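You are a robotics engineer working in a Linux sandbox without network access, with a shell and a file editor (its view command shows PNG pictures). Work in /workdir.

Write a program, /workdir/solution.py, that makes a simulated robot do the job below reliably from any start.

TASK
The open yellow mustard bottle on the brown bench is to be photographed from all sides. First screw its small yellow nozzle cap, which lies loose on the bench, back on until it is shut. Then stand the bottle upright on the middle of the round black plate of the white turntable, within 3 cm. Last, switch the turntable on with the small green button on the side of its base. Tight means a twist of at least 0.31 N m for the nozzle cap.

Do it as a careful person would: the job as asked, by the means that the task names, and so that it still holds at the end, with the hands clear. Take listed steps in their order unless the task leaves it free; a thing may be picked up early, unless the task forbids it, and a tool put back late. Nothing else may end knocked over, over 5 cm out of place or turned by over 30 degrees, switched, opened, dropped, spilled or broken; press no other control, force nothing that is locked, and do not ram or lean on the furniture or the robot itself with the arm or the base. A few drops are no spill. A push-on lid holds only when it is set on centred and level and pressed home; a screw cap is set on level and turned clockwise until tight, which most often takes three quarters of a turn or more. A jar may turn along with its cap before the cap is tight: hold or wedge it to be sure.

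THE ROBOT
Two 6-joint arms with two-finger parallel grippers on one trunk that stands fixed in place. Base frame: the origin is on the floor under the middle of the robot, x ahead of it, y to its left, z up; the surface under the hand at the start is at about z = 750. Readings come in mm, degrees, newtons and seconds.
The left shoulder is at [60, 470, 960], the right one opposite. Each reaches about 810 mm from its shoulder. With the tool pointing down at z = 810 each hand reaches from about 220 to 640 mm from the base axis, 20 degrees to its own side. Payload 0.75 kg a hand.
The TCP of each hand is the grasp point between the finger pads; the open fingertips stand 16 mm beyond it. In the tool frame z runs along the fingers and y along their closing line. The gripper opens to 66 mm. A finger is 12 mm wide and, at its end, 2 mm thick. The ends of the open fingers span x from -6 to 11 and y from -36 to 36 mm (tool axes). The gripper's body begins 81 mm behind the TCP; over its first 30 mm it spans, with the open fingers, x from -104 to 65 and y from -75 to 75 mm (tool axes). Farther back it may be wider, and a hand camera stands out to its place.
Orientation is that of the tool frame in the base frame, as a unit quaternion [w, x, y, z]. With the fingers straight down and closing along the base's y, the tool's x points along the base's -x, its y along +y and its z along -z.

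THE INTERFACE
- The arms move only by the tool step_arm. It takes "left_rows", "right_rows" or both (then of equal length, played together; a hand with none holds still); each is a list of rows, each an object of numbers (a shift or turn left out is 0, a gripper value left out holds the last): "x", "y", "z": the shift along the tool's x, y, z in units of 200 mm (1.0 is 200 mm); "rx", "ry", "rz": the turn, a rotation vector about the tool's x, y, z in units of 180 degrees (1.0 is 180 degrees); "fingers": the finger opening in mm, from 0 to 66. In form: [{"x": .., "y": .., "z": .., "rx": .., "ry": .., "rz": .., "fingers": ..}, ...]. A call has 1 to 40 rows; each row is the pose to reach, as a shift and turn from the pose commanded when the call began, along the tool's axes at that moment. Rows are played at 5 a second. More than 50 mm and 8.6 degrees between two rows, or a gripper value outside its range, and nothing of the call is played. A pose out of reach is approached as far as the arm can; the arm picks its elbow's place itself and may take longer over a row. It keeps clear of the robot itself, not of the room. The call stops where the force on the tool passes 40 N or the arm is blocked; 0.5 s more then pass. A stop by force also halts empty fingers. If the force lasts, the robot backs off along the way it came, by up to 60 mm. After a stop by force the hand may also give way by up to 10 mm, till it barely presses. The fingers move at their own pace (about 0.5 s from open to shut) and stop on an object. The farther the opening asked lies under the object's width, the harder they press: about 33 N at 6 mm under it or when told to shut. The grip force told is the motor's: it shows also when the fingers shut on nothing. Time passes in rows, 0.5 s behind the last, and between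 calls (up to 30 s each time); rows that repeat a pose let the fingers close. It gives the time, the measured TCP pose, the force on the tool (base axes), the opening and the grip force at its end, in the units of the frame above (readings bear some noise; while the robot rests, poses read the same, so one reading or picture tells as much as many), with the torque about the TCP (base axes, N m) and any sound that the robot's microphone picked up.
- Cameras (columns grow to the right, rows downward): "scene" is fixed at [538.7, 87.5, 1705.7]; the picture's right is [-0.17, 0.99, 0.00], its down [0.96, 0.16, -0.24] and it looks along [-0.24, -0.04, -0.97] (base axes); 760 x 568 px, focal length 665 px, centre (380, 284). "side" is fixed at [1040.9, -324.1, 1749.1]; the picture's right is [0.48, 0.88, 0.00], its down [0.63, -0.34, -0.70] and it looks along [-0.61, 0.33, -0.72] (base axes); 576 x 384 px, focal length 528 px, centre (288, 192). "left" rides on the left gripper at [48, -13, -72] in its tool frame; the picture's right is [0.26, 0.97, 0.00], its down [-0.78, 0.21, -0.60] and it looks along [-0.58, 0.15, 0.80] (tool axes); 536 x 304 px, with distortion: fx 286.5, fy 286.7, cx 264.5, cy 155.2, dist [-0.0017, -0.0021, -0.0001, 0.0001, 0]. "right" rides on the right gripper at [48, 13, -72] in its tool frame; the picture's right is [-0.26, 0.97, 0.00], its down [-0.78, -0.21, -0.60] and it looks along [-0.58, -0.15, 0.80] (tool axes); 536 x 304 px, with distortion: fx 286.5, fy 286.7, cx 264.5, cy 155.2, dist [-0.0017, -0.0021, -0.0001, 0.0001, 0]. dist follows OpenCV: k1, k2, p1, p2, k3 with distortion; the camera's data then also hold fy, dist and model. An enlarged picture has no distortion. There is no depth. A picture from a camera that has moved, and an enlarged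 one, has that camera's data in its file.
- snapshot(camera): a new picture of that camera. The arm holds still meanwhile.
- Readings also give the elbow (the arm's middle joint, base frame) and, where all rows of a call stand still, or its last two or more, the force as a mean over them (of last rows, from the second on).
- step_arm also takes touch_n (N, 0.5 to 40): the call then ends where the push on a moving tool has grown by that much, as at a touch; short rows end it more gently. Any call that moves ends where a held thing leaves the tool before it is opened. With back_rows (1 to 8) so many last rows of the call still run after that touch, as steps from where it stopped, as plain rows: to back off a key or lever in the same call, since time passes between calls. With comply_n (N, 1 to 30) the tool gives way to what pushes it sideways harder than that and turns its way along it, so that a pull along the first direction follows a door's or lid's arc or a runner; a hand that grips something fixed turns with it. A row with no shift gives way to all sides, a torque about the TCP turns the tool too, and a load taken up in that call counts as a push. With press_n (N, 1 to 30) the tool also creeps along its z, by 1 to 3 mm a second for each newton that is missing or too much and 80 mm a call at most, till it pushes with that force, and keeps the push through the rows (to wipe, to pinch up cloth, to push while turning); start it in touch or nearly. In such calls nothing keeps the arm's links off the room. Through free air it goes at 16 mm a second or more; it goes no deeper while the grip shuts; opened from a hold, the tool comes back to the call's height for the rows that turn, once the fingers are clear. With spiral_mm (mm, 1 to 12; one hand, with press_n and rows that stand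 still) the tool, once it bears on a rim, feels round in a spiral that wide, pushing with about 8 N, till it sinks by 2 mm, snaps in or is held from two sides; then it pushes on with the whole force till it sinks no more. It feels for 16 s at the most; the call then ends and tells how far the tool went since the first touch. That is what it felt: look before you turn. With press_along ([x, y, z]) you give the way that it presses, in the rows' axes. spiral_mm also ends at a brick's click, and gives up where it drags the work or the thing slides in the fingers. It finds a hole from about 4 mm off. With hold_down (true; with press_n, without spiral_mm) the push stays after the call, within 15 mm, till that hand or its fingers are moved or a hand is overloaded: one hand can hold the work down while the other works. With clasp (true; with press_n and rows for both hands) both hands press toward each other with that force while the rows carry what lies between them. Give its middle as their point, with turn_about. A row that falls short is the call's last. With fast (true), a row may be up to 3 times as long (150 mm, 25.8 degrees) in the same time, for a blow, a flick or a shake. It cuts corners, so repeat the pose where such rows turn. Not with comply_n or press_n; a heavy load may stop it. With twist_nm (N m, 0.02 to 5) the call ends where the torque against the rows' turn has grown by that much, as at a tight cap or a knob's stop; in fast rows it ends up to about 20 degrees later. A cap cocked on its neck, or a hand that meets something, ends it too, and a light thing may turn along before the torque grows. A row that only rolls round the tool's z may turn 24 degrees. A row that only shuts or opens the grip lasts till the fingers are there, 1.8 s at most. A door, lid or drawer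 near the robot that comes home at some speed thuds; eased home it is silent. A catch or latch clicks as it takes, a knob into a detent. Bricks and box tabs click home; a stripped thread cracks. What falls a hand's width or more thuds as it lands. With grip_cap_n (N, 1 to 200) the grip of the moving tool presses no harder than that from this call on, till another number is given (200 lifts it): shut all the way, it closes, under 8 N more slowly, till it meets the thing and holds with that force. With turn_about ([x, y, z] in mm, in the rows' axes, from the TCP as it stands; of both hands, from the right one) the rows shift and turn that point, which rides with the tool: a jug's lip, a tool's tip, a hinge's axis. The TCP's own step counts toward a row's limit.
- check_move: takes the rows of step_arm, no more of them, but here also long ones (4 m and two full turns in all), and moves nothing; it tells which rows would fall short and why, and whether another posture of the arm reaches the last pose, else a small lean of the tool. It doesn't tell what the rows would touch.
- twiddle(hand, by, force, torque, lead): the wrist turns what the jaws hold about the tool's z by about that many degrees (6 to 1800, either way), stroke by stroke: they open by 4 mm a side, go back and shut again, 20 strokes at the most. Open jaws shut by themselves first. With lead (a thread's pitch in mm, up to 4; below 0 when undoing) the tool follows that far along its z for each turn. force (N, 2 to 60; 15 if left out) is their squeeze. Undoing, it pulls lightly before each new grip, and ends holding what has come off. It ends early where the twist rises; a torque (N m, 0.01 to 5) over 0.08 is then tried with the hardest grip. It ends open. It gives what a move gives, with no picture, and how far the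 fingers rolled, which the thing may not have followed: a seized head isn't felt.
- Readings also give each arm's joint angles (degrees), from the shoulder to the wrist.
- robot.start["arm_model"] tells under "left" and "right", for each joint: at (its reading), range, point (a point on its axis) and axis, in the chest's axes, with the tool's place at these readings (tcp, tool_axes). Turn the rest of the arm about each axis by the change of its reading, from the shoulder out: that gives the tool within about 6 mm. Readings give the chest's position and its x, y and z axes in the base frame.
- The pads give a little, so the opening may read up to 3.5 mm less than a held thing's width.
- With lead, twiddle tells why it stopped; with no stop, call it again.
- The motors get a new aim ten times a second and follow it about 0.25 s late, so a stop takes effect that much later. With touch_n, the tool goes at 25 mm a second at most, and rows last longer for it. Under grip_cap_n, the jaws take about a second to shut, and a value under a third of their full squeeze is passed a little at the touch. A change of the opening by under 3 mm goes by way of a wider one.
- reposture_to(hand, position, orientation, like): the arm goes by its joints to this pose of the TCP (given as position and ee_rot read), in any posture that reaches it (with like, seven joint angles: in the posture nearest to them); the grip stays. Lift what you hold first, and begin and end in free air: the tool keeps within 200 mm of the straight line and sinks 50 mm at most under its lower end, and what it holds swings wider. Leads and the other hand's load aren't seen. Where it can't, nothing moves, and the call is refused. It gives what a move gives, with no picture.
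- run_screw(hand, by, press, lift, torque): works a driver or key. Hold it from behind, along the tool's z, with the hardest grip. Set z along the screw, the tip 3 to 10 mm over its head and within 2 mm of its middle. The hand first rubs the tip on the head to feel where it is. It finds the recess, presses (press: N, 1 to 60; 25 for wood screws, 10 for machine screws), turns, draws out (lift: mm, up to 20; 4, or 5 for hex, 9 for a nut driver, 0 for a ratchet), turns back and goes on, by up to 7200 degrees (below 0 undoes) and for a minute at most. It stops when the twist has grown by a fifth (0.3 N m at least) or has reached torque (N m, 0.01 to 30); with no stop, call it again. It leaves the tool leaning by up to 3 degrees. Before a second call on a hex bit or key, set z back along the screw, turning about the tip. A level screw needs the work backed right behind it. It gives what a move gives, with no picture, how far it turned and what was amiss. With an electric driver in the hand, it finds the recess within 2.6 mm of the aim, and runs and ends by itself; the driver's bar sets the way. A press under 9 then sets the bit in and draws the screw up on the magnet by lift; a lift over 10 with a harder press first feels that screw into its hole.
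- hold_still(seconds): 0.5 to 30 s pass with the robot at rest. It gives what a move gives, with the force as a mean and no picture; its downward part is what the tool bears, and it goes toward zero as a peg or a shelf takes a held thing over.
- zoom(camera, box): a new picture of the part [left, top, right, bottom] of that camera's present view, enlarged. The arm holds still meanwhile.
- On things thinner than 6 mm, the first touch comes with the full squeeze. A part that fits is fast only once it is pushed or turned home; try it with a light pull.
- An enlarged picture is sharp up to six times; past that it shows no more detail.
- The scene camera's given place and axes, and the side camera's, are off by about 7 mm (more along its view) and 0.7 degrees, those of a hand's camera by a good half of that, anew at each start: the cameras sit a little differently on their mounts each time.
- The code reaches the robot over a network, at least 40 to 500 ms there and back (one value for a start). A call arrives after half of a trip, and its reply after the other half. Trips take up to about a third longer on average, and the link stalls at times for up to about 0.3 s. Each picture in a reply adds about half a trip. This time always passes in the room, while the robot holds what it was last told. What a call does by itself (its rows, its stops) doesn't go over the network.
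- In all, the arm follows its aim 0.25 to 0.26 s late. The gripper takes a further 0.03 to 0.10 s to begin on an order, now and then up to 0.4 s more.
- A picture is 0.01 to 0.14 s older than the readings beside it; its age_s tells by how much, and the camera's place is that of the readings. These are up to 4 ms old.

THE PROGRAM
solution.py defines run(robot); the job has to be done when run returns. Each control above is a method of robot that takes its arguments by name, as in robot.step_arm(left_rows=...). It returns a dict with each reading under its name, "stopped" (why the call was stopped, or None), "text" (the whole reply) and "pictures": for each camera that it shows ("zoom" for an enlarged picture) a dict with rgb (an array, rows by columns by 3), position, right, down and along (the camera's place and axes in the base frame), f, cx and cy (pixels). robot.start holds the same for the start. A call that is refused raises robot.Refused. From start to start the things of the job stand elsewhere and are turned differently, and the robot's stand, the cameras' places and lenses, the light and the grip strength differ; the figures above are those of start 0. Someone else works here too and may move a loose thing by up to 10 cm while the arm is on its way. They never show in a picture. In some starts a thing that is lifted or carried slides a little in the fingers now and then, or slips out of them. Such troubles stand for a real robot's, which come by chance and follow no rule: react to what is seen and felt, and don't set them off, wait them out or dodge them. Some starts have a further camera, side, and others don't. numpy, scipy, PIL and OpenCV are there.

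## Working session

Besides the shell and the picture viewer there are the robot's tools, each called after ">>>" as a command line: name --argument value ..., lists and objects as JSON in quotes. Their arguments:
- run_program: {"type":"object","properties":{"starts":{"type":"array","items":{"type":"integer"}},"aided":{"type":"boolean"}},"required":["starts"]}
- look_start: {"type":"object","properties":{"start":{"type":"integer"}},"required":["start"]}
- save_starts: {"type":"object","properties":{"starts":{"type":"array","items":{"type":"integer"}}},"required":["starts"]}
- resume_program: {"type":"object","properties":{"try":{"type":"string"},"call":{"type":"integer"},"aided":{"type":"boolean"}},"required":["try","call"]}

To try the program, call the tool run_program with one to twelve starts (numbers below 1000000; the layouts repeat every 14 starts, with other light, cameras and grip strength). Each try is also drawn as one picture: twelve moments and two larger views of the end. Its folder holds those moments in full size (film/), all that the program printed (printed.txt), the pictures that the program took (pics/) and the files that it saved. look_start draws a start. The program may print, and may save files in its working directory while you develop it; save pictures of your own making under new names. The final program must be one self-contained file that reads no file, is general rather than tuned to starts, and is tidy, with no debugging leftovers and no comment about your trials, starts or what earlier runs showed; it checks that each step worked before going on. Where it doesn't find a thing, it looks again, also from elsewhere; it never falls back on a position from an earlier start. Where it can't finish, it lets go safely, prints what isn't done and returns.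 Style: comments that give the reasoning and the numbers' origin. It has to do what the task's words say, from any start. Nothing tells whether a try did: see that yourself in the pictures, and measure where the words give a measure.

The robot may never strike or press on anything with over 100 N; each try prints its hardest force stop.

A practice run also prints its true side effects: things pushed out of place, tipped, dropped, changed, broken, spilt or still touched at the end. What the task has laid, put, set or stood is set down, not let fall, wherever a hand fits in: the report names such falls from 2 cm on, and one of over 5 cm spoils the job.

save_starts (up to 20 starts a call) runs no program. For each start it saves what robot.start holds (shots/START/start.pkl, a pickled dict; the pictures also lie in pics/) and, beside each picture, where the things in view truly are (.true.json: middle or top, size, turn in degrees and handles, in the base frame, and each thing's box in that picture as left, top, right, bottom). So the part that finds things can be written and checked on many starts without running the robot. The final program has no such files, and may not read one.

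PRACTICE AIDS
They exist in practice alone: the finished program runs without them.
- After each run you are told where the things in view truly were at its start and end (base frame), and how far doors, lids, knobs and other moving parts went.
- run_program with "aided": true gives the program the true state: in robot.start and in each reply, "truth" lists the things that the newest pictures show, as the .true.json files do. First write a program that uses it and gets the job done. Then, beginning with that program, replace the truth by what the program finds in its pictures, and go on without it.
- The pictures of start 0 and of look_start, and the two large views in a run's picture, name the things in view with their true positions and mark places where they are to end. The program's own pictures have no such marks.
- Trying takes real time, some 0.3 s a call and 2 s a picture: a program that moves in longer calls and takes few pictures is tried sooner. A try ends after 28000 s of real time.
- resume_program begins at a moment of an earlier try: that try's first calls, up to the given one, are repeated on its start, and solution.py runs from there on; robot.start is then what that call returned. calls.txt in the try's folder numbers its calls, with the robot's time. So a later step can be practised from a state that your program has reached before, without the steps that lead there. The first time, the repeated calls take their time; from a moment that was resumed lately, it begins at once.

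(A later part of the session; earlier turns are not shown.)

```bash
cd /workdir && cat src/e_plan.py
```

```text
# ---------------------------------------------------------------- planning

# The joints' ranges of the arm model, the elbow's from where the arm is straight.
RANGES = np.array([(-175, 175), (-104, 70), (CRANK, 178), (-175, 175), (-105, 126), (-175, 175)], float)
# The open hand as balls (tool x, y, z, radius): fingers, rail, camera, the bracket on its back, wrist.
HAND_BALLS = np.array([(4, 35, 10, 6), (4, -35, 10, 6), (4, 41, -20, 12), (4, -41, -20, 12), (4, 46, -52, 20),
                       (4, -46, -52, 20), (0, 56, -96, 23), (0, -56, -96, 23), (0, 0, -100, 30), (52, 0, -72, 22),
                       (-55, 0, -100, 22), (-92, 0, -105, 24), (0, 0, -150, 38), (0, 0, -200, 42)], float)
BOTTLE_BALLS = np.array([(x, 0, z, 27) for x in (-19, 19) for z in (22, 70, 115)], float)
PLATFORM_X, PLATFORM_Z = 175.0, 830.0  # the front edge of the robot's own platform, measured in the scene pictures
CLUTTER_Z = 870.0  # things of no known height are taken to be 12 cm high
TRAVEL_Z = 1060.0  # a swing sinks 50 mm at most and the hand reaches 70 mm under the TCP: this clears the bottle
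AMPLE = 45.0  # more margin than this (mm) is no better: hand and scene camera together are off by up to so much

HOLD_PITCH = 10.0  # so flat, the holding hand's bracket stays under and outside the other hand's camera
LOOK_BACK, LOOK_UP = 130.0, 35.0
SIGHT_BACK = 55.0  # from so far beside the bottle's axis, the right camera sees it from mouth to foot


def shifted(pose, shift):
    return pose[0] + shift, pose[1]


def aloft(pose, z=TRAVEL_Z):
    return np.r_[pose[0][:2], max(z, pose[0][2])], pose[1]


def apart(a, b):
    """The level distance between two poses."""
    return np.linalg.norm((a[0] - b[0])[:2])


def backed(pose, back, up=0.0):
    """A hand's pose drawn back on the level, to the side its camera looks from, and raised."""
    ahead = np.cross(pose[1][:, 1], UP)
    return shifted(pose, up * UP - back * ahead / np.linalg.norm(ahead))


def facing(thing, heading):
    """The same upright thing, with its x turned to that heading about its own axis."""
    return thing[0], swing(UP, thing[1][:, 2]) @ turn(2, heading)


def neck(bottle, gap=0.0):
    """The bottle's pose, moved up its axis to that gap over its mouth."""
    return shifted(bottle, (BOTTLE.height + gap) * bottle[1][:, 2])


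def heading_of(pose):
    """The heading of a thing's x, or of a hand that closes sideways."""
    return bearing(pose[1][:, 1]) - 90


def bottle_grip(bottle, pitch):
    """The hand's pose across the bottle's narrow width, coming along the bottle's x."""
    axes = bottle[1] @ tool_axes(0, pitch)
    height = np.interp(pitch, (25, 55), (84, 104))  # at the waist; higher for a steep hand, whose body must clear the neck
    return bottle[0] + height * bottle[1][:, 2] + 4 * axes[:, 2], axes


def cap_grip(cap, shape=CAP, heading=0.0, pitch=90.0):
    """The hand's pose across the cap's skirt, heading that far round from the cap's x."""
    axes, skirt = cap[1] @ tool_axes(heading, pitch), SKIRT if shape is CAP else shape.height / 2
    # The fingertips, 10 mm wide and 16 beyond the TCP, stay 2 mm over the bench and pass the skirt's middle by 10 at most.
    depth = min((skirt - 2 - 5 * abs(np.cos(np.radians(pitch)))) / np.sin(np.radians(pitch)), 10)
    return cap[0] + skirt * cap[1][:, 2] - axes @ (PAD_X, 0, 16 - depth), axes


def broadside(bottle):
    """The bottle's pose with its y turned away from the right shoulder; the bias leaves more of the wrist's roll for screwing."""
    away = bearing(bottle[0] - SHOULDER["right"]) + 20
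    return facing(bottle, away - 90 + wrap(heading_of(bottle) + 90 - away, 180))


def over(bottle, gap):
    """The right hand's pose for the cap at that gap over the mouth, its camera looking along the bottle's y."""
    return cap_grip(facing(neck(bottle, gap), heading_of(bottle) + 90))


def gate(bottle):
    """Where the right hand comes down to the bottle from: at travel height, nearer to its shoulder for want of reach."""
    position, axes = over(standing(bottle[0], heading_of(bottle)), 0)
    return aloft((position - 70 * level(bearing(position - SHOULDER["right"])), axes))


def button_touch(button, pitch):
    axes = button[1] @ tool_axes(0, pitch)
    return button[0] - axes @ (1.0, 0.0, 16.0), axes


def button_way_in(touch):
    look = backed(touch, 60, 70)
    return [aloft(look), look, backed(touch, 40, 25), backed(touch, 20), touch]


def way_in(grip):
    look = backed(grip, LOOK_BACK, LOOK_UP)
    return [aloft(look), look, backed(grip, 70), grip]


def cap_way_in(grip):
    """Down along the fingers and in from the camera's side, which keeps the cap in the middle of the picture."""
    way = [shifted(grip, grip[1] @ (aside, 0, -back)) for aside, back in ((60, 130), (38, 52), (0, 22), (0, 0))]
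    return [aloft(way[0])] + way


def cap_way_across(grip, last):
    """Low over the bench from one grip pose to another; the hand turns only while it points straight down."""
    turning = [(last[0] + 55 * UP, tool_axes(heading_of(pose), 90)) for pose in (grip, last)]
    return [shifted(grip, 40 * UP), *turning, shifted(last, 20 * UP)]


def cap_way_out(grip, bottle):
    """Straight up and across, no higher than the holding hand makes it: a cap that slips out should stay on the bench."""
    goal = over(bottle, 65)
    return [shifted(grip, 40 * UP), aloft(grip, goal[0][2]), goal]


def placed(balls, pose):
    return np.c_[pose[0] + balls[:, :3] @ pose[1].T, balls[:, 3]]


def clearance(balls, posts):
    """The least gap between the balls and the upright posts (x, y, top, radius) or the robot's platform."""
    aside = np.linalg.norm(balls[:, None, :2] - posts[:, :2], axis=2) - posts[:, 3]
    gaps = np.hypot(np.maximum(aside, 0), np.maximum(balls[:, 2:3] - posts[:, 2], 0)).min(1, initial=np.inf)
    platform = np.hypot(np.maximum(balls[:, 0] - PLATFORM_X, 0), np.maximum(balls[:, 2] - PLATFORM_Z, 0))
    return (np.minimum(gaps, platform) - balls[:, 3]).min()


def strength(hand, pose):
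    """The shoulder's margin for lifting the full bottle in this pose; 1 N m counts as 40 mm of reach."""
    q, wrist = inverse(hand, *pose), pose[0] - HAND * pose[1][:, 2] - SHOULDER[hand]
    out = level(bearing(wrist))
    levers = UPPER_ARM * np.sin(np.radians(q[1] + CRANK)), wrist @ out, (pose[0] - SHOULDER[hand]) @ out
    # Links and bottle as 0.8, 0.9 and 1.1 kg at elbow, wrist and TCP: the shoulder stalls at about 14 N m of that.
    return 40 * (13.9 - 9.81e-3 * np.dot((0.8, 0.9, 1.1), levers))


def best(options, margin):
    """The first option of the greatest margin(option, beat), and that margin."""
    choice, most = None, -np.inf
    for option in options:
        value = margin(option, most)
        if value > most:
            choice, most = option, value
    return choice, most


def fan(heading, step, widest):
    """Headings to either side of one, nearest first."""
    return sorted(heading + np.arange(-widest, widest + 1, step), key=lambda h: abs(h - heading))


def as_posts(balls):
    return np.c_[balls[:, :2], balls[:, 2] + balls[:, 3], balls[:, 3]]


class Layout:
    """What stands where, as the cameras saw it from afar; None for a thing that was not found."""

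    def __init__(self, shape, failed):
        self.shape = shape  # the bottle's, open or shut
        self.failed = failed  # hand and orientation of each approach that ended in a setback
        self.bottle = self.cap = self.cap_shape = self.plate = self.bench = None
        self.clutter, self.views = np.empty((0, 2)), []

    def add(self, view):
        """Look in this picture, and again in the earlier ones, for what is still missing; each find helps with the next."""
        self.views.append((view, find_turntable(view)))
        plates = [plate for _, plate in self.views if plate is not None]
        # Two cameras disagree by up to 25 mm, so bottle and plate come from one picture where they can.
        for view, plate in sorted(self.views, key=lambda seen: seen[1] is None):
            if plates and self.bottle is None:
                self.plate = plates[0] if plate is None else plate
                self.bottle = find_bottle(view, self.shape, self.plate)
        for view, _ in self.views:
            if self.bottle is not None and self.cap is None:
                self.cap_shape, self.cap = find_cap(view, self.shape, self.bottle)
        for view, _ in self.views:
            if self.missing() == "bench":
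                self.add_bench(view)

    def add_bench(self, view):
        """Whatever hides the bench and is not one of the job's things is clutter."""
        self.bench, spots = find_bench(view)
        rays = view.rays(view.project(np.c_[spots, np.full(len(spots), BENCH_Z)]))
        other = np.linalg.norm(spots - self.plate[0][:2], axis=1) > 165  # the base's corners lie 134 mm out, its shadow more
        for solid, pose in ((self.shape, self.bottle), (self.cap_shape, self.cap)):
            if pose is not None and len(spots):
                other &= solid.graze(pose, view.origin, rays) > 0.025  # 25 mm, a metre off
        self.clutter = spots[other]

    def missing(self):
        """The first thing that has not been found, or None."""
        things = {"turntable": self.plate, "upright bottle": self.bottle, "cap": self.cap, "bench": self.bench}
        if self.shape is SHUT_BOTTLE:
            del things["cap"]
        return next((name for name, thing in things.items() if thing is None), None)

    def posts(self, bottle=None, cap=None, turntable=True):
        """The clutter and the turntable as posts, with the bottle and the cap if their poses are given."""
        posts = [(x, y, CLUTTER_Z, 10) for x, y in self.clutter]
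        if turntable:
            posts.append((*self.plate[0][:2], PLATE_Z, PLATE_RADIUS))
            posts += [(*(self.plate[0] + self.plate[1] @ (x, y, 0))[:2], BASE_Z, 42) for x in (-58, 58) for y in (-58, 58)]
        if bottle is not None:
            posts += [(*(bottle[0] + x * bottle[1][:, 0])[:2], bottle[0][2] + self.shape.height, 27) for x in (-19, 19)]
        if cap is not None:
            posts.append((*cap[0][:2], cap[0][2] + CAP.height, 19))
        return np.array(posts).reshape(-1, 4)

    def ease(self, hand, poses, posts, load=None, beat=-np.inf, like=None):
        """The least margin, of reach, joint range and room, along straight moves through these poses.

        A degree counts as 2 mm. `load` is balls in tool axes. The wrist is pitched as it is in the pose `like`, or in the
        first one. The answer comes early once it is no more than `beat`.
        """
        balls = HAND_BALLS if load is None else np.r_[HAND_BALLS, load]
        q = alike(hand, poses[0], inverse(hand, *(like or poses[0])))
        # One failure may be chance. An approach that has failed again is left for when there is no other.
        failures = sum(name == hand and between(axes, poses[0][1]) < 12 for name, axes in self.failed)
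        least = AMPLE if failures < 2 else 2 / failures
        for start, end in zip(poses[:1] + poses, poses):
            for pose in path(start, end, 45, 15):
                before, q = q, alike(hand, pose, q)
                reach = UPPER_ARM + FOREARM - np.linalg.norm(pose[0] - HAND * pose[1][:, 2] - SHOULDER[hand])
                # A straight wrist is avoided like a joint's end, and so is any place where a joint has to whirl round.
                joints = min((q - RANGES[:, 0]).min(), (RANGES[:, 1] - q).min(), abs(q[4]), 75 - abs(q - before).max())
                least = min(least, reach, 2 * joints, clearance(placed(balls, pose), posts))
                if least <= beat:
                    return least
        return least

    def ends(self):
        """The bottle's pose with its x toward either end."""
        return [facing(self.bottle, heading_of(self.bottle) + flip) for flip in (0, 180)]

    def cap_pick(self, bottle):
        """The cap's pose, turned as the right hand best takes it while the left holds the bottle, and the margin."""
        if self.cap is None:
            return None, AMPLE
        posts = np.r_[self.posts(bottle), as_posts(placed(HAND_BALLS, bottle_grip(bottle, HOLD_PITCH)))]
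        broad = broadside(bottle)

        def margin(cap, beat):
            grip = cap_grip(cap)
            *rise, goal = cap_way_out(grip, broad)
            least = self.ease("right", rise[::-1] + cap_way_in(grip)[::-1], posts, beat=beat)
            return min(least, self.ease("right", [rise[-1], goal], self.posts(), beat=beat)) if least > beat else least

        return best([facing(self.cap, heading) for heading in fan(heading_of(broad) + 90, 25, 150)], margin)

    def inside(self, place):
        """How far a place is from the bench's edge."""
        return cv2.pointPolygonTest(self.bench, (float(place[0]), float(place[1])), True)

    def cap_move(self):
        """How the right hand best stands the cap up out of the bottle's way: its heading, pitch and last pose; or None."""
        posts, shape = self.posts(self.bottle), self.cap_shape
        # To the right of where both hands reach; 140 mm of room let the hand take it any way round.
        places = sorted(product(range(300, 421, 20), range(-260, -159, 20)), key=lambda p: apart(standing(p), self.cap))
        place, _ = best(places, lambda p, _: min(self.inside(p) + 70, clearance(np.array([[*p, BENCH_Z, 0]]), posts), 140))

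        def margin(option, beat):
            heading, pitch, last = option
            grip = cap_grip(self.cap, shape, heading, pitch)
            return self.ease("right", cap_way_in(grip) + cap_way_across(grip, last) + [last, aloft(last)], posts, beat=beat)

        def easiest(grips, ends):
            """Each grip is a heading and the pitches for taking and for setting down; `ends` are the cap's last headings."""
            way, value = best([(heading, pitch, cap_grip(standing(place, end), shape, heading, last_pitch))
                               for end in ends for heading, pitch, last_pitch in grips], margin)
            return way if value > 5 else None

        shifts = [(heading, pitch, pitch) for pitch in (90, 60, 120) for heading in range(0, 360, 30 if shape is CAP else 180)]
        if shape is CAP:
            return easiest(shifts, fan(0, 45, 180)) if apart(standing(place), self.cap) > 50 else None
        # Flatter than 48 degrees the hand would meet the bench, so it rights a fallen cap by 80. Left leaning by 43, the cap
        # drops on its foot. The hand has to come from the nozzle's side, and if it cannot, it turns that side to itself first.
        return (easiest([(180, 52, 132), (0, 128, 48)], fan(heading_of(self.cap), 45, 180))
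                or easiest(shifts, fan(bearing(SHOULDER["right"][:2] - place), 20, 40)))

    def holding(self, bottle, beat=-np.inf):
        """The margin for the left hand to hold the bottle there, coming along its x, while the right works over it."""
        foot = min(self.inside(ball) - 27 for ball in placed(BOTTLE_BALLS[::3], bottle))
        hold, broad = bottle_grip(bottle, HOLD_PITCH), broadside(bottle)
        work = [over(broad, 65), gate(broad), backed(over(broad, 85), SIGHT_BACK)]
        least = min(foot, strength("left", hold), self.ease("right", work, self.posts(), beat=beat))
        if least > beat:
            least = min(least, self.ease("left", way_in(hold)[::-1], self.posts(cap=self.cap), beat=beat))
        return least

    def capping(self):
        """The bottle's and the cap's poses, turned for capping it where it stands, and the margin."""
        bottle, margin = best(self.ends(), self.holding)
        cap, cap_margin = self.cap_pick(bottle)
        return bottle, cap, min(margin, cap_margin)

    def workplaces(self):
        """The best places for capping the bottle, as (pose, margin)."""
        found = []
        for place in product(np.arange(290, 521, 20), np.arange(-260, 61, 20)):
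            radial = bearing(place - SHOULDER["left"][:2])
            bottle, value = best([standing(place, h) for h in fan(radial, 15, 30)], self.holding)
            if value > 10:
                room = clearance(placed(BOTTLE_BALLS, bottle), self.posts(cap=self.cap))
                found.append((bottle, min(value, room, self.cap_pick(bottle)[1])))
        return sorted(found, key=lambda place: (-place[1], np.linalg.norm(place[0][0] - self.bottle[0])))[:40]

    def plate_places(self):
        """The plate's middle with the bottle turned any way, least turned from how the left arm would bring it first."""
        swept = bearing(self.plate[0] - SHOULDER["left"]) - bearing(self.bottle[0] - SHOULDER["left"])
        return [(standing(self.plate[0], h, PLATE_Z), AMPLE) for h in fan(heading_of(self.bottle) + swept, 15, 90)]

    def button_presses(self):
        """For each side of the base that a hand can reach, nearest the robot first: button pose, hand and pitch."""
        posts, presses = self.posts(self.bottle, turntable=False), []
        for heading in fan(heading_of(self.plate), 90, 90):
            plate = facing(self.plate, heading)
            button = shifted(plate, plate[1] @ BUTTON)
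            (hand, pitch), margin = best(product(("left", "right"), (55, 45, 62)), lambda option, beat: self.ease(
                option[0], button_way_in(button_touch(button, option[1]))[::-1], posts, beat=beat))
            if margin > 0:
                presses.append((button, hand, pitch))
        return presses

    def move_for(self, goals):
        """The easiest way to bring the bottle to one of the goals (pose, margin), and its margin.

        The way is a hand, its pitch, the bottle's pose, how far it is slid toward the hand, the lift and the goal.
        """
        others, everything = self.posts(cap=self.cap), self.posts(self.bottle, self.cap)
        pitches = (55, 70, 40, 25, 10) if self.shape is BOTTLE else (40, 25, 10)  # a steep hand would meet the nozzle
        grips = []
        for hand, pitch, start in product(("left", "right"), pitches, self.ends()):
            grip = bottle_grip(start, pitch)
            balls = placed(BOTTLE_BALLS, start)
            load = np.c_[(balls[:, :3] - grip[0]) @ grip[1], balls[:, 3]]
            way = way_in(grip)[::-1]
            reached = min(self.ease(hand, way[:3], others), self.ease(hand, way[2:], everything, like=grip))
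            # Far out the shoulder cannot lift the bottle, so the bench bears it for the first part of the way.
            slide, value = best((0, 40, 80, 120), lambda slide, _: min(
                reached, strength(hand, backed(grip, slide)),
                self.ease(hand, [backed(grip, slide / 2), backed(grip, slide)], others, load, like=grip) if slide else AMPLE))
            grips.append((hand, pitch, start, slide, load, value))

        def margin(option, beat):
            (hand, pitch, start, slide, load, grip_margin), (goal, goal_margin), lift = option
            cost = lift / 5  # carried low, it falls less far if it slips
            least, rise = min(grip_margin, goal_margin), goal[0][2] - start[0][2]
            if least - cost <= beat or lift < rise + 30:
                return -np.inf
            grip, last = bottle_grip(start, pitch), bottle_grip(goal, pitch)
            carried = [backed(grip, slide, lift), shifted(last, (lift - rise) * UP)]
            least = min(least, strength(hand, last))
            # Low over the plate it is where it belongs, so only the hand's room counts for a move on the plate.
            for poses, balls in ((carried, load if start[0][2] < PLATE_Z else None), (carried[1:] + way_in(last)[::-1], None)):
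                if least - cost > beat:
                    least = min(least, self.ease(hand, poses, others, balls, beat + cost, like=grip))
            return least - cost

        grips.sort(key=lambda grip: -grip[-1])
        goals = [(facing(goal, heading_of(goal) + flip), value) for goal, value in goals for flip in (0, 180)]
        option, value = best(product(grips, goals, (30, 90, 140)), margin)
        if option is None:
            return None, value
        grip, (goal, _), lift = option
        return (*grip[:4], lift, goal), value + lift / 5
```

```bash
cd /workdir && sed -n 1,260p src/g_job.py
```

```text
# ---------------------------------------------------------------- the job

TIGHT = 0.31  # N m
AMPLY_TIGHT = TIGHT + 0.24  # the wrist's friction makes single readings scatter by 0.1 N m
ON_CENTRE = 30.0  # mm
# What the fingers may read on the 37 mm cap (the bare neck has 31) and on the 49 to 53 mm of the bottle's body.
CAP_WIDTHS, BOTTLE_WIDTHS = (33, 41), (43, 58)


class Job:
    def __init__(self, robot):
        self.session = Session(robot)
        self.hands = {name: Hand(self.session, name) for name in ("left", "right")}
        self.left, self.right = self.hands.values()
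        self.cameras = [camera for camera in ("scene", "side") if camera in robot.start["pictures"]]
        self.seated = self.tight = self.centred = self.turning = False
        self.screwed = 0.0  # degrees since the cap was seated
        self.approach, self.failed = None, []  # hand and orientation of the newest approach, and of those that failed

    def come(self, hand, high, like=None):
        self.approach = hand.hand, high[1]
        hand.swing_to(high, like)

    # ------------------------------------------------------------ looking

    def views(self):
        """Pictures of the bench, as many as are asked for: from the fixed cameras, then from the hands."""
        for camera in self.cameras:
            yield self.session.view(camera)
        # Between its fingers a hand's camera sees a strip of the bench some 200 mm wide.
        for aside, hand in product((170.0, 70.0, 270.0), (self.right, self.left)):
            side = -SENSE[hand.hand]
            hand.swing_to((np.array([250.0, aside * side, TRAVEL_Z + 60]), tool_axes(-25 * side, 95)))
            view = hand.look()
            hand.park()
            yield view

    def survey(self):
        for hand in (self.right, self.left):
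            hand.park()
        layout = Layout(SHUT_BOTTLE if self.seated else BOTTLE, self.failed)
        for view in self.views():
            layout.add(view)
            dsurvey(view, layout)  # DEV
            if not layout.missing():
                break
        else:
            if layout.missing() == "cap":  # it may sit on the neck, where the right hand will look next
                self.seated = True
            raise Setback(f"no camera finds the {layout.missing()}")
        if layout.cap is not None and not self.tight:
            self.seated, layout.shape = False, BOTTLE
        return layout

    def turns(self, layout):
        """Whether the bottle has turned since that survey; switched on, the plate goes round once in 15 s."""
        for seconds in (1.0, 2.5):  # two waits, since the bottle looks the same after half a turn
            self.session.call("hold_still", seconds=seconds)
            turned = wrap(heading_of(self.survey().bottle) - heading_of(layout.bottle), 180)
            dlog("turned by", round(turned))  # DEV
            if abs(turned) > 12:
                return True
        return False

    # ------------------------------------------------------------ the bottle

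    def grasp_bottle(self, hand, shape, bottle, pitch):
        """Close the hand on the bottle, coming along its x; returns its pose in the frame of the hand's readings."""
        high, look, _, grip = way_in(bottle_grip(bottle, pitch))
        heading = heading_of(bottle)

        def goal(back, up=0.0):
            return hand.toward(backed(bottle_grip(bottle, pitch), back, up), bottle, heading)

        def aim(back, up=0.0, doubt=spread(6, 6, 2, 3)):
            nonlocal bottle
            bottle = hand.locate(shape, bottle, doubt)
            return goal(back, up)

        self.come(hand, high, grip)
        hand.go(look)
        hand.way_out = [look]
        hand.go(aim(100, 10, spread(30, 15, 4, 5)))
        hand.go(aim(70))
        if not hand.steer(lambda: aim(70), (8, 3, 8), 2.5):
            raise Setback("the hand does not line up with the bottle")
        hand.way_out = [goal(LOOK_BACK, LOOK_UP)]
        hand.go(goal(35), step=12)
        hand.go(aim(0, 0, spread(4, 3, 1, 1)), step=12)
        dtruth(self.session, "before closing")  # DEV
        hand.close(*BOTTLE_WIDTHS, "bottle")
        dtruth(self.session, f"closed {hand.grip}")  # DEV
        return bottle

    def centre(self, hand, bottle):
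        """Bring the held bottle, which is about there, over the plate's middle as a fixed camera sees the two."""
        # The readings' error changes by up to 25 mm on the way here, and somebody may have moved the turntable.
        for camera in self.cameras:
            view = self.session.view(camera)
            plate, seen = find_turntable(view), find_near(view, SHUT_BOTTLE, bottle, spread(25, 3, 1.5, 8))
            if plate is not None and seen is not None:
                miss = (plate[0] - SHUT_BOTTLE.middle(seen)) * (1, 1, 0)
                dlog("plate now", miss)  # DEV
                if 6 < np.linalg.norm(miss) < 130:
                    hand.carry(shifted(hand.pose, miss))
                return

    def move_bottle(self, layout, way):
        name, pitch, start, slide, lift, goal = way
        dlog("move", name, pitch, round(heading_of(start)), slide, lift, goal[0], round(heading_of(goal)))  # DEV
        hand = self.hands[name]
        seen = self.grasp_bottle(hand, layout.shape, start, pitch)
        grip, spin = hand.pose, turn(2, heading_of(goal) - heading_of(start))
        end = seen[0] + goal[0] - start[0] + spin @ (grip[0] - seen[0]), spin @ grip[1]
        held, sunk = composed(inverted(grip), seen), 0.0

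        def carry(pose, most=np.inf):
            """In short stretches, the hand raised by as much as its camera sees the bottle sink in the fingers."""
            nonlocal sunk
            for stage in path(shifted(hand.pose, -sunk * UP), pose, 40, 20):
                hand.carry(shifted(stage, sunk * UP))
                view, firm = hand.look(), composed(hand.pose, held)
                now = find_near(view, layout.shape, shifted(firm, -sunk * UP), spread(3, 25, 4, 2))
                dlog("   in-hand", None if now is None else now[0] - firm[0], hand.read("opening"), round(100 * warm_share(view, layout.shape, firm)))  # DEV
                if now is not None:
                    drop = firm[0][2] - now[0][2]
                else:  # either in deep shade, or so far down that it hangs by its shoulder, 60 mm over the waist
                    drop = 0.0 if warm_share(view, layout.shape, firm) > 0.88 else 60.0
                if drop > most:
                    raise Setback("the bottle slides in the fingers")
                if drop > sunk + 6:  # so near, the fit is good to about 5 mm
                    sunk = drop
                    hand.carry(shifted(stage, sunk * UP))

        try:
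            for stage in path(grip, backed(grip, slide), 40, 20) if slide else ():
                hand.carry(stage, free=False)
            hand.bear(True)
            carry(backed(grip, slide, lift), most=20)  # farther, the fingers would be near its shoulder: better take it anew
            dtruth(self.session, "lifted")  # DEV
            hover = (lift - goal[0][2] + start[0][2]) * UP
            carry(shifted(end, hover))
            dtruth(self.session, "carried")  # DEV
            if goal[0][2] == PLATE_Z:
                self.centre(hand, shifted(goal, hover))
        except Setback:
            dtruth(self.session, "setback")  # DEV
            if hand.holds and hand.loaded and apart(hand.pose, backed(grip, slide)) > 20:
                carry(backed(grip, slide, lift))  # where it came from, there is room to stand it
            raise
        finally:
            if hand.read("opening") > 20:
                hand.touch_down(lift + 30, 14)
            dtruth(self.session, "down")  # DEV
            hand.let_go()
            hand.way_out = [backed(hand.pose, LOOK_BACK, LOOK_UP)]
            dtruth(self.session, "open")  # DEV

    # ------------------------------------------------------------ the cap

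    def sight(self, shape, bottle):
        """The bottle as the empty right hand sees it from its working posture; this tells how that hand truly leans."""
        hand = self.right
        self.come(hand, gate(bottle))
        hand.way_out = [gate(bottle)]
        for gap, doubt in ((85, spread(30, 15, 4, 5)), (55, spread(6, 6, 3, 3)), (35, spread(4, 4, 2, 2))):
            hand.go(backed(over(bottle, gap), SIGHT_BACK))
            bottle = hand.locate(shape, bottle, doubt)
        return bottle

    def grasp_cap(self, cap, shape=CAP, heading=0.0, pitch=90.0):
        """Close the right hand on the cap's skirt; returns the cap's pose in tool axes."""
        hand, spin = self.right, 0.1 if shape is CAP else 10  # upright, it looks the same however it is turned

        def way():
            return cap_way_in(cap_grip(cap, shape, heading, pitch))

        def aim(stage):
            nonlocal cap
            cap = hand.locate(shape, cap, spread(6, 6, 3, spin))
            return hand.toward(way()[stage], cap, heading_of(cap))

        high, look, *_, grip = way()
        self.come(hand, high, grip)
        hand.go(look)
        cap = hand.locate(shape, cap, spread(30, 15, 3, spin))
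        hand.go(way()[2])
        hand.go(aim(3), step=15)
        hand.go(aim(4), step=8)
        hand.steer(lambda: aim(4), (1.5, 2.5, 2.2), 1.5 if shape is CAP else 5)
        hand.close(*CAP_WIDTHS, "cap")
        dtruth(self.session, f"closed {hand.grip}")  # DEV
        return composed(inverted(hand.pose), hand.locate(shape, cap, spread(3, 3, 1, spin)))

    def move_cap(self, layout, way):
        """Stand the cap, which has fallen over or is too near the bottle, in a better place."""
        hand, (heading, pitch, last) = self.right, way
        dlog("move cap", heading, pitch, last[0], round(heading_of(last)))  # DEV
        self.grasp_cap(layout.cap, layout.cap_shape, heading, pitch)
        error = hand.pose[0] - cap_grip(layout.cap, layout.cap_shape, heading, pitch)[0]
        try:
            for stage in cap_way_across(hand.pose, shifted(last, error)):
                hand.carry(stage)
                dtruth(self.session, "across")  # DEV
        finally:
            if hand.holds:
                hand.touch_down(70, 3)
            dtruth(self.session, "down")  # DEV
            hand.let_go()
            dtruth(self.session, "open")  # DEV

    def see_both(self, cap, bottle, across, height):
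        """The poses of cap and bottle, fitted to their joint outline in the right camera; the bottle's is off by so much."""
        view = self.right.look()
        points = np.concatenate([np.empty((0, 2))] + [outline(view, blob, 220) for blob in blobs(view.yellow, 400)[:3]])
        # The cap may have slid or tipped since the last look, and before a first look the bottle may have been moved.
        # Its foot is hidden, so its lean stays as it was sighted.
        shifts = [np.zeros(3)] + [28 * level(heading) for heading in range(0, 360, 60) if across > 10]
        fits = [fit_outline(view, points, (CAP, cap, spread(2, 5, 15, 0.1)),
                            (BOTTLE, shifted(bottle, shift), spread(across, height, 0.02, 2)), coarse=max(across, 6))
                for shift in shifts]
        (cap, bottle), share = max(fits, key=lambda fit: fit[1])
        dfit2(view, [(CAP, cap), (BOTTLE, bottle)], share, points)  # DEV
        if not share > 0.55 or min(yellow_share(view, BOTTLE, bottle), yellow_share(view, CAP, cap)) < 0.85:
            raise Setback("the right camera does not find the cap over the bottle")
        return cap, bottle

    def seat_cap(self, held, bottle):
        """Set the held cap over the bottle's neck; returns the bottle's pose."""
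        hand, heading = self.right, heading_of(bottle)

        def above(gap):
            axes = gate(bottle)[1]
            axes = swing(axes @ held[1][:, 2], bottle[1][:, 2]) @ axes
            return hand.toward((neck(bottle, gap)[0] - axes @ held[0], axes), bottle, heading)

        def see(across, height):
            """Look; returns the cap's foot from the mouth, in the bottle's axes."""
            nonlocal bottle, held
            if not hand.holds:
                raise Setback("the cap has slipped from the fingers")
            cap, bottle = self.see_both(composed(hand.pose, held), bottle, across, height)
            held = composed(inverted(hand.pose), cap)
            dlog("     held", held[0], held[1][:2, 2] * 57)  # DEV
            return (cap[0] - neck(bottle)[0]) @ bottle[1]

        def aim(gap, across, height):
            see(across, height)
            return above(gap)

        def seated():
            # On the rim the cap seems 1 mm down; much deeper than its seat, it would be beside the neck.
            *aside, height = see(3, 1)
            return -SEAT_DEPTH - 4 < height < -SEAT_DEPTH + 1.7 and np.hypot(*aside) < 6

        hand.way_out = [over(bottle, 65), gate(bottle)]
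        hand.go(aim(40, 12, 3), step=12)
        for _ in range(3):
```

```bash
cd /workdir && sed -n 260,520p src/g_job.py
```

```text
        for _ in range(3):
            hand.go(aim(20, 4, 2), step=8)
            hand.steer(lambda: aim(20, 4, 1), (2, 2, 6), 1.5)
            hand.go(above(8), step=6)
            hand.steer(lambda: aim(8, 3, 1), (1.2, 1.2, 5), 1.5)
            dtruth(self.session, "aligned")  # DEV
            hand.touch_down(25, 5)
            dtruth(self.session, "touched")  # DEV
            if seated():
                return bottle
            hand.play([hand.command] * 3, press_n=5, spiral_mm=4)
            hand.command = hand.pose
            dtruth(self.session, "spiralled")  # DEV
            if seated():
                return bottle
            hand.go(shifted(hand.pose, 15 * UP), step=6)
        raise Setback("the cap does not go over the neck")

    def fetch_cap(self, cap, bottle):
        """Bring the cap from the bench onto the neck and end gripping it squarely; returns the bottle's pose."""
        hand = self.right
        held = self.grasp_cap(cap)
        home, way_back = hand.pose, []
        *rise, goal = cap_way_out(home, bottle)
        try:
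            for stage in rise:
                hand.carry(stage)
                way_back.insert(0, stage)
                firm = composed(hand.pose, held)
                now = find_near(hand.look(), CAP, firm, spread(3, 8, 10, 0.1))
                dlog("   cap in-hand", None if now is None else (now[0] - firm[0], round(between(now[1], firm[1]))))  # DEV
                if now is not None and firm[0][2] - now[0][2] > 4:  # of the 10 mm of skirt between the fingers
                    raise Setback("the cap slides in the fingers")
            hand.carry(goal)
            way_back.insert(0, goal)
            bottle = self.seat_cap(held, bottle)
        except Setback:
            dtruth(self.session, "setback")  # DEV
            if hand.read("opening") > 5:  # put it back, also if it only hangs by its nozzle
                hand.way_out = way_back
                with suppress(Setback):
                    hand.retrace()
                hand.touch_down(hand.pose[0][2] - home[0][2] + 20, 4)
            raise
        self.seated, self.screwed = True, 0.0
        # After a slip the fingertips have too little of the 12 mm skirt, or the wrist's axis is not the thread's.
        square = over(bottle, -SEAT_DEPTH)
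        dlog("square", hand.pose[0] - square[0], round(between(hand.pose[1], square[1]), 1))  # DEV
        if hand.pose[0][2] > square[0][2] + 3.5 or between(hand.pose[1], square[1]) > 6:
            hand.let_go()
            return self.grip_seated_cap(bottle)
        return bottle

    def reach_seated_cap(self, bottle):
        hand = self.right
        self.come(hand, gate(bottle))
        hand.way_out = [over(bottle, 65), gate(bottle)]
        self.seated = False  # until the fingers have proved it
        for gap, doubt in ((65, spread(10, 3, 0.02, 2)), (35, spread(4, 2, 0.02, 2)), (15, spread(3, 1, 0.02, 1))):
            hand.go(over(bottle, gap), step=12)
            bottle = hand.locate(SHUT_BOTTLE, bottle, doubt)
        bottle = self.grip_seated_cap(bottle)
        self.seated = True
        return bottle

    def grip_seated_cap(self, bottle):
        """Close the open right hand, which is just over it, squarely round the cap on the neck, and bear on it a little."""
        hand, heading, cap = self.right, heading_of(bottle), neck(bottle, -SEAT_DEPTH)

        def aim():
            nonlocal cap, bottle
            cap, bottle = self.see_both(cap, bottle, 3, 1)
            return hand.toward(shifted(over(bottle, 0), cap[0] - neck(bottle)[0]), bottle, heading)

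        hand.steer(aim, (1.5, 1.5, 2), 2)
        hand.close(*CAP_WIDTHS, "cap")
        hand.touch_down(4, 3)
        dtruth(self.session, f"squared {hand.grip}")  # DEV
        return bottle

    def stroke(self, running):
        """Turn the gripped cap clockwise until it is tight or the wrist is near its end; returns the greatest twist.

        The readings hold the wrist's own friction too, so twists count from those in `running`, where the cap ran free.
        """
        hand, twists, creep = self.right, [0.0, 0.0], 0
        # The wrist ends at 175 degrees, and fingers that close further are rolling off the cap.
        while hand.joints[5] < 165 and hand.read("opening") > hand.grip - 1.2 and len(twists) < 45:
            before = hand.joints[5]
            # Against a tight cap the wrist gains 0.18 N m a degree and stops 0.25 s late: at a degree a row that is 0.2 N m.
            stopped = hand.roll(1.0, 1.0) if creep else hand.roll(min(20, 168 - before), 1.0, twist_nm=0.15)
            self.screwed += hand.joints[5] - before
            twist = -np.dot(hand.read("wrist_torque"), hand.pose[1][:, 2])
            dlog("   roll", round(self.screwed, 1), hand.pose[0], "tw", round(twist, 2), "lag", round(hand.lag[5], 2), hand.read("opening"), stopped or "")  # DEV
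            if stopped or twist > 0.25:
                creep = 7
            elif creep:
                creep -= 1
            else:
                running.append(twist)
            twists.append(twist - np.median(running))
            if np.mean(twists[-2:]) > AMPLY_TIGHT:
                break
        return np.convolve(twists, (0.5, 0.5)).max()

    def screw(self, bottle):
        """Turn the gripped cap until it is tight, taking it anew by sight for each stroke."""
        hand, running, bound, firm = self.right, [0.1], False, False
        for _ in range(10):
            start = hand.joints[5]
            most = self.stroke(running)
            if most > TIGHT and self.screwed < 200 and not bound:
                # Shut takes three quarters of a turn or more, so it is cocked. Turned back and let go, it rights itself.
                bound, self.screwed = True, self.screwed - hand.joints[5] + start
                hand.roll(start - hand.joints[5], 4.0)
            elif most > AMPLY_TIGHT or (most > TIGHT + 0.07 and firm):  # a weak grip slips early, so it must prove it twice
                return
            else:
                firm = most > TIGHT + 0.07
            hand.let_go()
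            hand.roll(start - hand.joints[5], 8.0)
            bottle = self.grip_seated_cap(bottle)
        raise Setback("the cap does not get tight")

    def make_room(self, layout, margin):
        """Move the bottle or the cap, if that raises this margin for capping; False if it does not."""
        way, better = layout.move_for(layout.workplaces())
        dlog("better", np.round(better))  # DEV
        helps = way is not None and better > max(margin + 8, 0)
        if layout.cap_shape is FALLEN_CAP or (layout.cap_shape is CAP and margin < 0 and not helps):
            cap_way = layout.cap_move()
            if cap_way is not None:
                self.move_cap(layout, cap_way)
                return True
        if helps:
            self.move_bottle(layout, way)
        return helps

    def shut_bottle(self, layout):
        bottle, cap, margin = layout.capping()
        dlog("capping margin", np.round(margin))  # DEV
        fallen = layout.cap_shape is FALLEN_CAP
        if (margin < 12 or fallen) and self.make_room(layout, margin):
            return
        if margin < -10 or fallen:
            raise Setback("there is no room for the hands to get at bottle and cap")
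        seen = self.sight(layout.shape, broadside(bottle))
        self.right.park()
        self.grasp_bottle(self.left, layout.shape, bottle, HOLD_PITCH)
        self.left.touch_down(10, 5)
        dtruth(self.session, "pressed")  # DEV
        self.screw(self.reach_seated_cap(seen) if self.seated else self.fetch_cap(cap, seen))
        dtruth(self.session, "tight")  # DEV
        self.tight = True

    # ------------------------------------------------------------ the button

    def press_button(self, layout):
        for button, name, pitch in layout.button_presses():
            hand, touch = self.hands[name], button_touch(button, pitch)
            high, look, *_ = button_way_in(touch)
            dlog("press", name, pitch, button[0])  # DEV
            self.come(hand, high, touch)
            hand.go(look)
            button = find_button(hand.look(), button)
            if button is not None:
                break
            hand.park()
        else:
            raise Setback("the green button is on no side of the base that a hand reaches")

        def aim(back, up=0.0):
            nonlocal button
            button = find_button(hand.look(), button)
            if button is None:
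                raise Setback("the green button is lost from view")
            return backed(button_touch(button, pitch), back, up)

        # Shut fingers hide the button, so they stay open until the hand is lined up.
        hand.way_out = [backed(button_touch(button, pitch), 60, 70)]
        hand.go(backed(button_touch(button, pitch), 45, 25), step=15)
        hand.go(aim(22, 2), step=10)
        hand.steer(lambda: aim(20), (3.5, 3, 3.5), 3, tries=4)
        hand.fingers(0)
        hand.go(backed(button_touch(button, pitch), 12), step=6)
        # The button gives at about 4 N and the turntable slides away at 8, so the push ends at the click.
        for _ in range(14):
            if self.session.heard("click") or hand.nudge(2 * button[1][:, 0]):
                break
            dlog("   push", hand.pose[0] - button_touch(button, pitch)[0])  # DEV
        hand.way_out.insert(0, backed(hand.pose, 25, 5))
        if not self.session.heard("click"):
            raise Setback("the button did not click")

    # ------------------------------------------------------------ the whole

    def clear(self):
        """Open both hands, whose loads have been set down, and take them away."""
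        for hand in (self.right, self.left):
            with suppress(Setback):
                if hand.grip is not None:
                    hand.let_go()
                hand.withdraw()
                if hand.read("opening") < OPEN - 5:
                    hand.fingers(OPEN)

    def advance(self):
        """Take the step that a fresh look calls for; False if there is none left."""
        layout = self.survey()
        if not self.tight:
            self.shut_bottle(layout)
            return True
        off_centre = apart(layout.bottle, layout.plate)
        dlog("off centre", round(off_centre))  # DEV
        self.turning = off_centre < PLATE_RADIUS and self.turns(layout)
        self.centred = off_centre < ON_CENTRE - (3 if self.turning else 10)  # the rest is for the camera's error
        if self.centred and self.turning:
            return False
        if self.centred or self.turning:  # a turning plate is stopped before the bottle is set right
            self.press_button(layout)
            return True
        way, margin = layout.move_for(layout.plate_places())
        dlog("plate margin", np.round(margin))  # DEV
        if way is not None and margin > -10:
            self.move_bottle(layout, way)
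        elif off_centre < ON_CENTRE - 3:  # near enough, since it cannot be bettered
            self.press_button(layout)
        else:
            raise Setback("no hand can bring the bottle to the plate")
        return True


def run(robot):
    job = Job(robot)
    dstart(job)  # DEV
    stuck = Counter()  # setbacks that came before a hand had even set out
    for _ in range(20):  # without setbacks it takes five or six steps
        job.approach = None
        try:
            if not job.advance():
                break
        except Setback as setback:
            print(f"Setback: {setback}.")
            dlog("SETBACK", setback)  # DEV
            if job.approach is None:
                stuck[str(setback)] += 1
            else:
                job.failed.append(job.approach)
        job.clear()
        if 3 in stuck.values():
            break
    for done, step in ((job.tight, "the cap is not screwed tight"), (job.centred, "the bottle is not on the plate's middle"),
                       (job.turning, "the turntable is not switched on")):
        if not done:
            print(f"Not done: {step}.")
```

```bash
cd /workdir && cat tmp/t15.py tmp/off.py tmp/sub.py tmp/e25.py tmp/t12.py tmp/e24.py; cat tmp/res.py
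```

```text
exec(open('/workdir/tmp/off.py').read())
import re
from multiprocessing import Pool
def dlog(*a): pass
def mis(v,P,S,p):
    m=np.clip(v.f[0]*S.graze(p,v.origin,v.rays(P)),-2.5,2.5); return np.std(m)
def one(a):
    f,xy,truth=a; v,D=lv(f)
    for blob, place in yellow_parts(v, v.yellow, 450, BENCH_Z + 12):
        if np.linalg.norm(place[:2]-xy)<20 and area(v,blob,762)<1800:
            P=outline(v,blob); r=[]
            for S,h in [(CAP,0)]+[(FALLEN_CAP,h) for h in range(0,360,20)]:
                (p,),sh=fit_outline(v,P,(S,standing(place,h),spread(10,.1,.5,10)),coarse=5); r.append((round(mis(v,P,S,p),2),round(heading_of(p)),h))
            return truth,round(r[0][0]/min(r[1:])[0],2),f[5:-4],r[0][0],min(r[1:])
J=[]
for d in sorted(glob.glob('runs/04[02456]_*')):
    t=0;last=None
    for l in open(d+'/log.txt'):
        m=re.search(r'noz \[[^]]*\] y\S+ t(\d+)',l)
        if m: t=int(m.group(1))
        if '] survey' in l and l.count('array')==3:
            xy=np.array(eval('['+re.findall(r'array\(\[([^]]*)\]',l)[1]+']'))[:2]
            if last is None or np.linalg.norm(xy-last)>4: J.append((f"{d}/f{int(l[1:].split(']')[0]):03d}.pkl",xy,t>100))
            last=xy
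with Pool(os.cpu_count()) as p: R=[r for r in p.map(one,J) if r]
F=sorted(r for r in R if r[0]); U=sorted(r for r in R if not r[0])
print(len(F),len(U),os.cpu_count()); [print(r) for r in F]; [print(r) for r in U[-6:]]; print(np.percentile([r[3] for r in U],[50,90,100]))
import sys,glob,pickle,time,json,os
exec(''.join(open(f).read() for f in sorted(glob.glob('/workdir/src/[a-g]_*.py'))))
exec(open('/workdir/src/dev.py').read().replace("open('log.txt', 'w', buffering=1)","sys.stdout"))
def lv(f):
    d=pickle.load(open(f,'rb')); v=View(list(d['pic'].values())[0]); v.origin=d['origin']; return v,d
def sub(p, *pairs):
    s=open(p).read()
    for a,b in zip(pairs[::2],pairs[1::2]):
        assert s.count(a)==1,(p,a,s.count(a))
        s=s.replace(a,b)
    open(p,'w').write(s)
def swap(p, first, after, new):
    s=open(p).read(); a=s.index(first); b=s.index(after,a+1) if after else len(s)
    open(p,'w').write(s[:a]+new+s[b:])

F = {'n': 0}
_adv = Job.advance
def case(h): return int(abs(h.session.robot.start['left_position'][0] * 10 + h.session.robot.start['right_position'][1] * 10)) % 4
def advance(self):
    F['n'] += 1
    if F['n'] <= 2 and (F['n'] == 1 or case(self)):
        L = self.survey(); posts = L.posts(L.bottle); shape = L.cap_shape
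        place = best(list(product(range(300, 421, 20), range(-260, -99, 20))), lambda p, _: min(L.inside(p) + 70, clearance(np.array([[*p, BENCH_Z, 0]]), posts), 150 + p[0] / 40))[0]
        def margin(o, beat):
            grip = cap_grip(L.cap, shape, o[0], o[1])
            return L.ease("right", cap_way_in(grip) + cap_way_across(grip, o[2]) + [o[2], aloft(o[2])], posts, beat=beat)
        if F['n'] == 1: O = [(h, 55, cap_grip(standing(place, e), FALLEN_CAP, 0, 132)) for e in range(0, 360, 30) for h in range(0, 360, 30)] + [(h, 125, cap_grip(standing(place, e), FALLEN_CAP, 180, 48)) for e in range(0, 360, 30) for h in range(0, 360, 30)]
        else: O = [(h, 90, cap_grip(standing(place, e), shape, h, 90)) for e in fan((0, 10, 120, 200)[case(self)], 20, 20) for h in (0, 180)]
        w, m = best(O, margin); print('inject', F['n'], round(m), shape is FALLEN_CAP); dlog('INJECT')
        self.move_cap(L, w); return True
    if F['n'] >= 3:
        L = self.survey()
        if L.cap_shape is CAP: print('upright again after step', F['n']); return False
    return _adv(self)
Job.advance = advance
exec(open('/workdir/tmp/off.py').read())
def show(w): return w and f"{w[0]}/{w[1]}>{round(np.degrees(np.arccos(-w[2][1][2,2])))}"
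for f in ('runs/045_start145/f108.pkl','runs/045_start147/f146.pkl','runs/045_start142/f126.pkl','runs/045_start139/f103.pkl','runs/045_start141/f107.pkl'):
    v,D=lv(f); L=Layout(BOTTLE,[]); L.add(v); t=time.time(); w=L.cap_move()
    print(f,L.cap_shape is FALLEN_CAP,L.cap[0],round(heading_of(L.cap)),show(w),w and w[2][0],round(time.time()-t,1))
    for h in range(0,360,30):
        L.cap_shape=FALLEN_CAP; L.cap=standing(L.cap[0],h); w=L.cap_move(); print(f' {h}:',show(w),end=';')
    print()

F = {'n': 1}
_carry, _see = Hand.carry, Job.see_both
def case(h): return int(abs(h.session.robot.start['left_position'][0] * 10 + h.session.robot.start['right_position'][1] * 10)) % 4
def drop(h, tag):
    F['n'] -= 1; print('inject drop', tag); h.fingers(44); h.fingers(0); dtruth(h.session, 'dropped ' + tag); dtruth(h.session, 'later')
def carry(self, pose, **o):
    if F['n'] and self.grip is not None and self.grip < 41:
        if case(self) == 0 and pose[0][2] > 950:
            _carry(self, pose, **o); drop(self, 'top')
        elif case(self) in (1, 2) and self.pose[0][2] > 950:
            _carry(self, path(self.pose, pose, 1e3, 1e3, least=10)[(3, 7)[case(self) - 1]], **o); drop(self, 'mid%d' % case(self))
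    return _carry(self, pose, **o)
def see(self, cap, bottle, across, height):
    r = _see(self, cap, bottle, across, height)
    if F['n'] and case(self.right) == 3 and across == 4:
        drop(self.right, 'neck'); raise Setback('dropped')
    return r
Hand.carry, Job.see_both = carry, see
import sys,glob,re
for d in sorted(glob.glob(f'/workdir/runs/{sys.argv[1]}_*'), key=lambda d:int(d.split('start')[-1])):
    L=open(d+'/log.txt').read().split('\n'); print('==',d.split('/')[-1], open(d+'/printed.txt').read().strip().replace('\n',' | ')[-400:])
    out=[]
    for i,l in enumerate(L):
        n=l.split(']')[0][1:]; r=l.split(']',1)[-1].strip()
        if r.startswith('capping'): out.append('cm'+r.split()[-1])
        elif r.startswith('move'): w=r.split(); out.append(f'{n}:mv {w[1][0]}{w[2]} s{w[4]} l{w[5]}')
        elif r.startswith('SETBACK'): out.append(f'{n}:SB')
        elif r.startswith('off centre'): out.append('oc'+r.split()[-1])
        elif r.startswith('press '): out.append(f'{n}:press')
        elif r.startswith('TEXT'):
            t=r.split(' ',2)[2]
            if 'torque grew' in t: continue
            out.append(f'{n}:'+('spiral' if 'first touch' in t else t[:70]))
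        elif r.startswith('tight') or r.startswith('T tight'):
            p=L[i-1].split(); out.append(f"{n}:tight {p[p.index('roll')+1]} {p[p.index('tw')+1]}")
    print('  ',', '.join(out))
```

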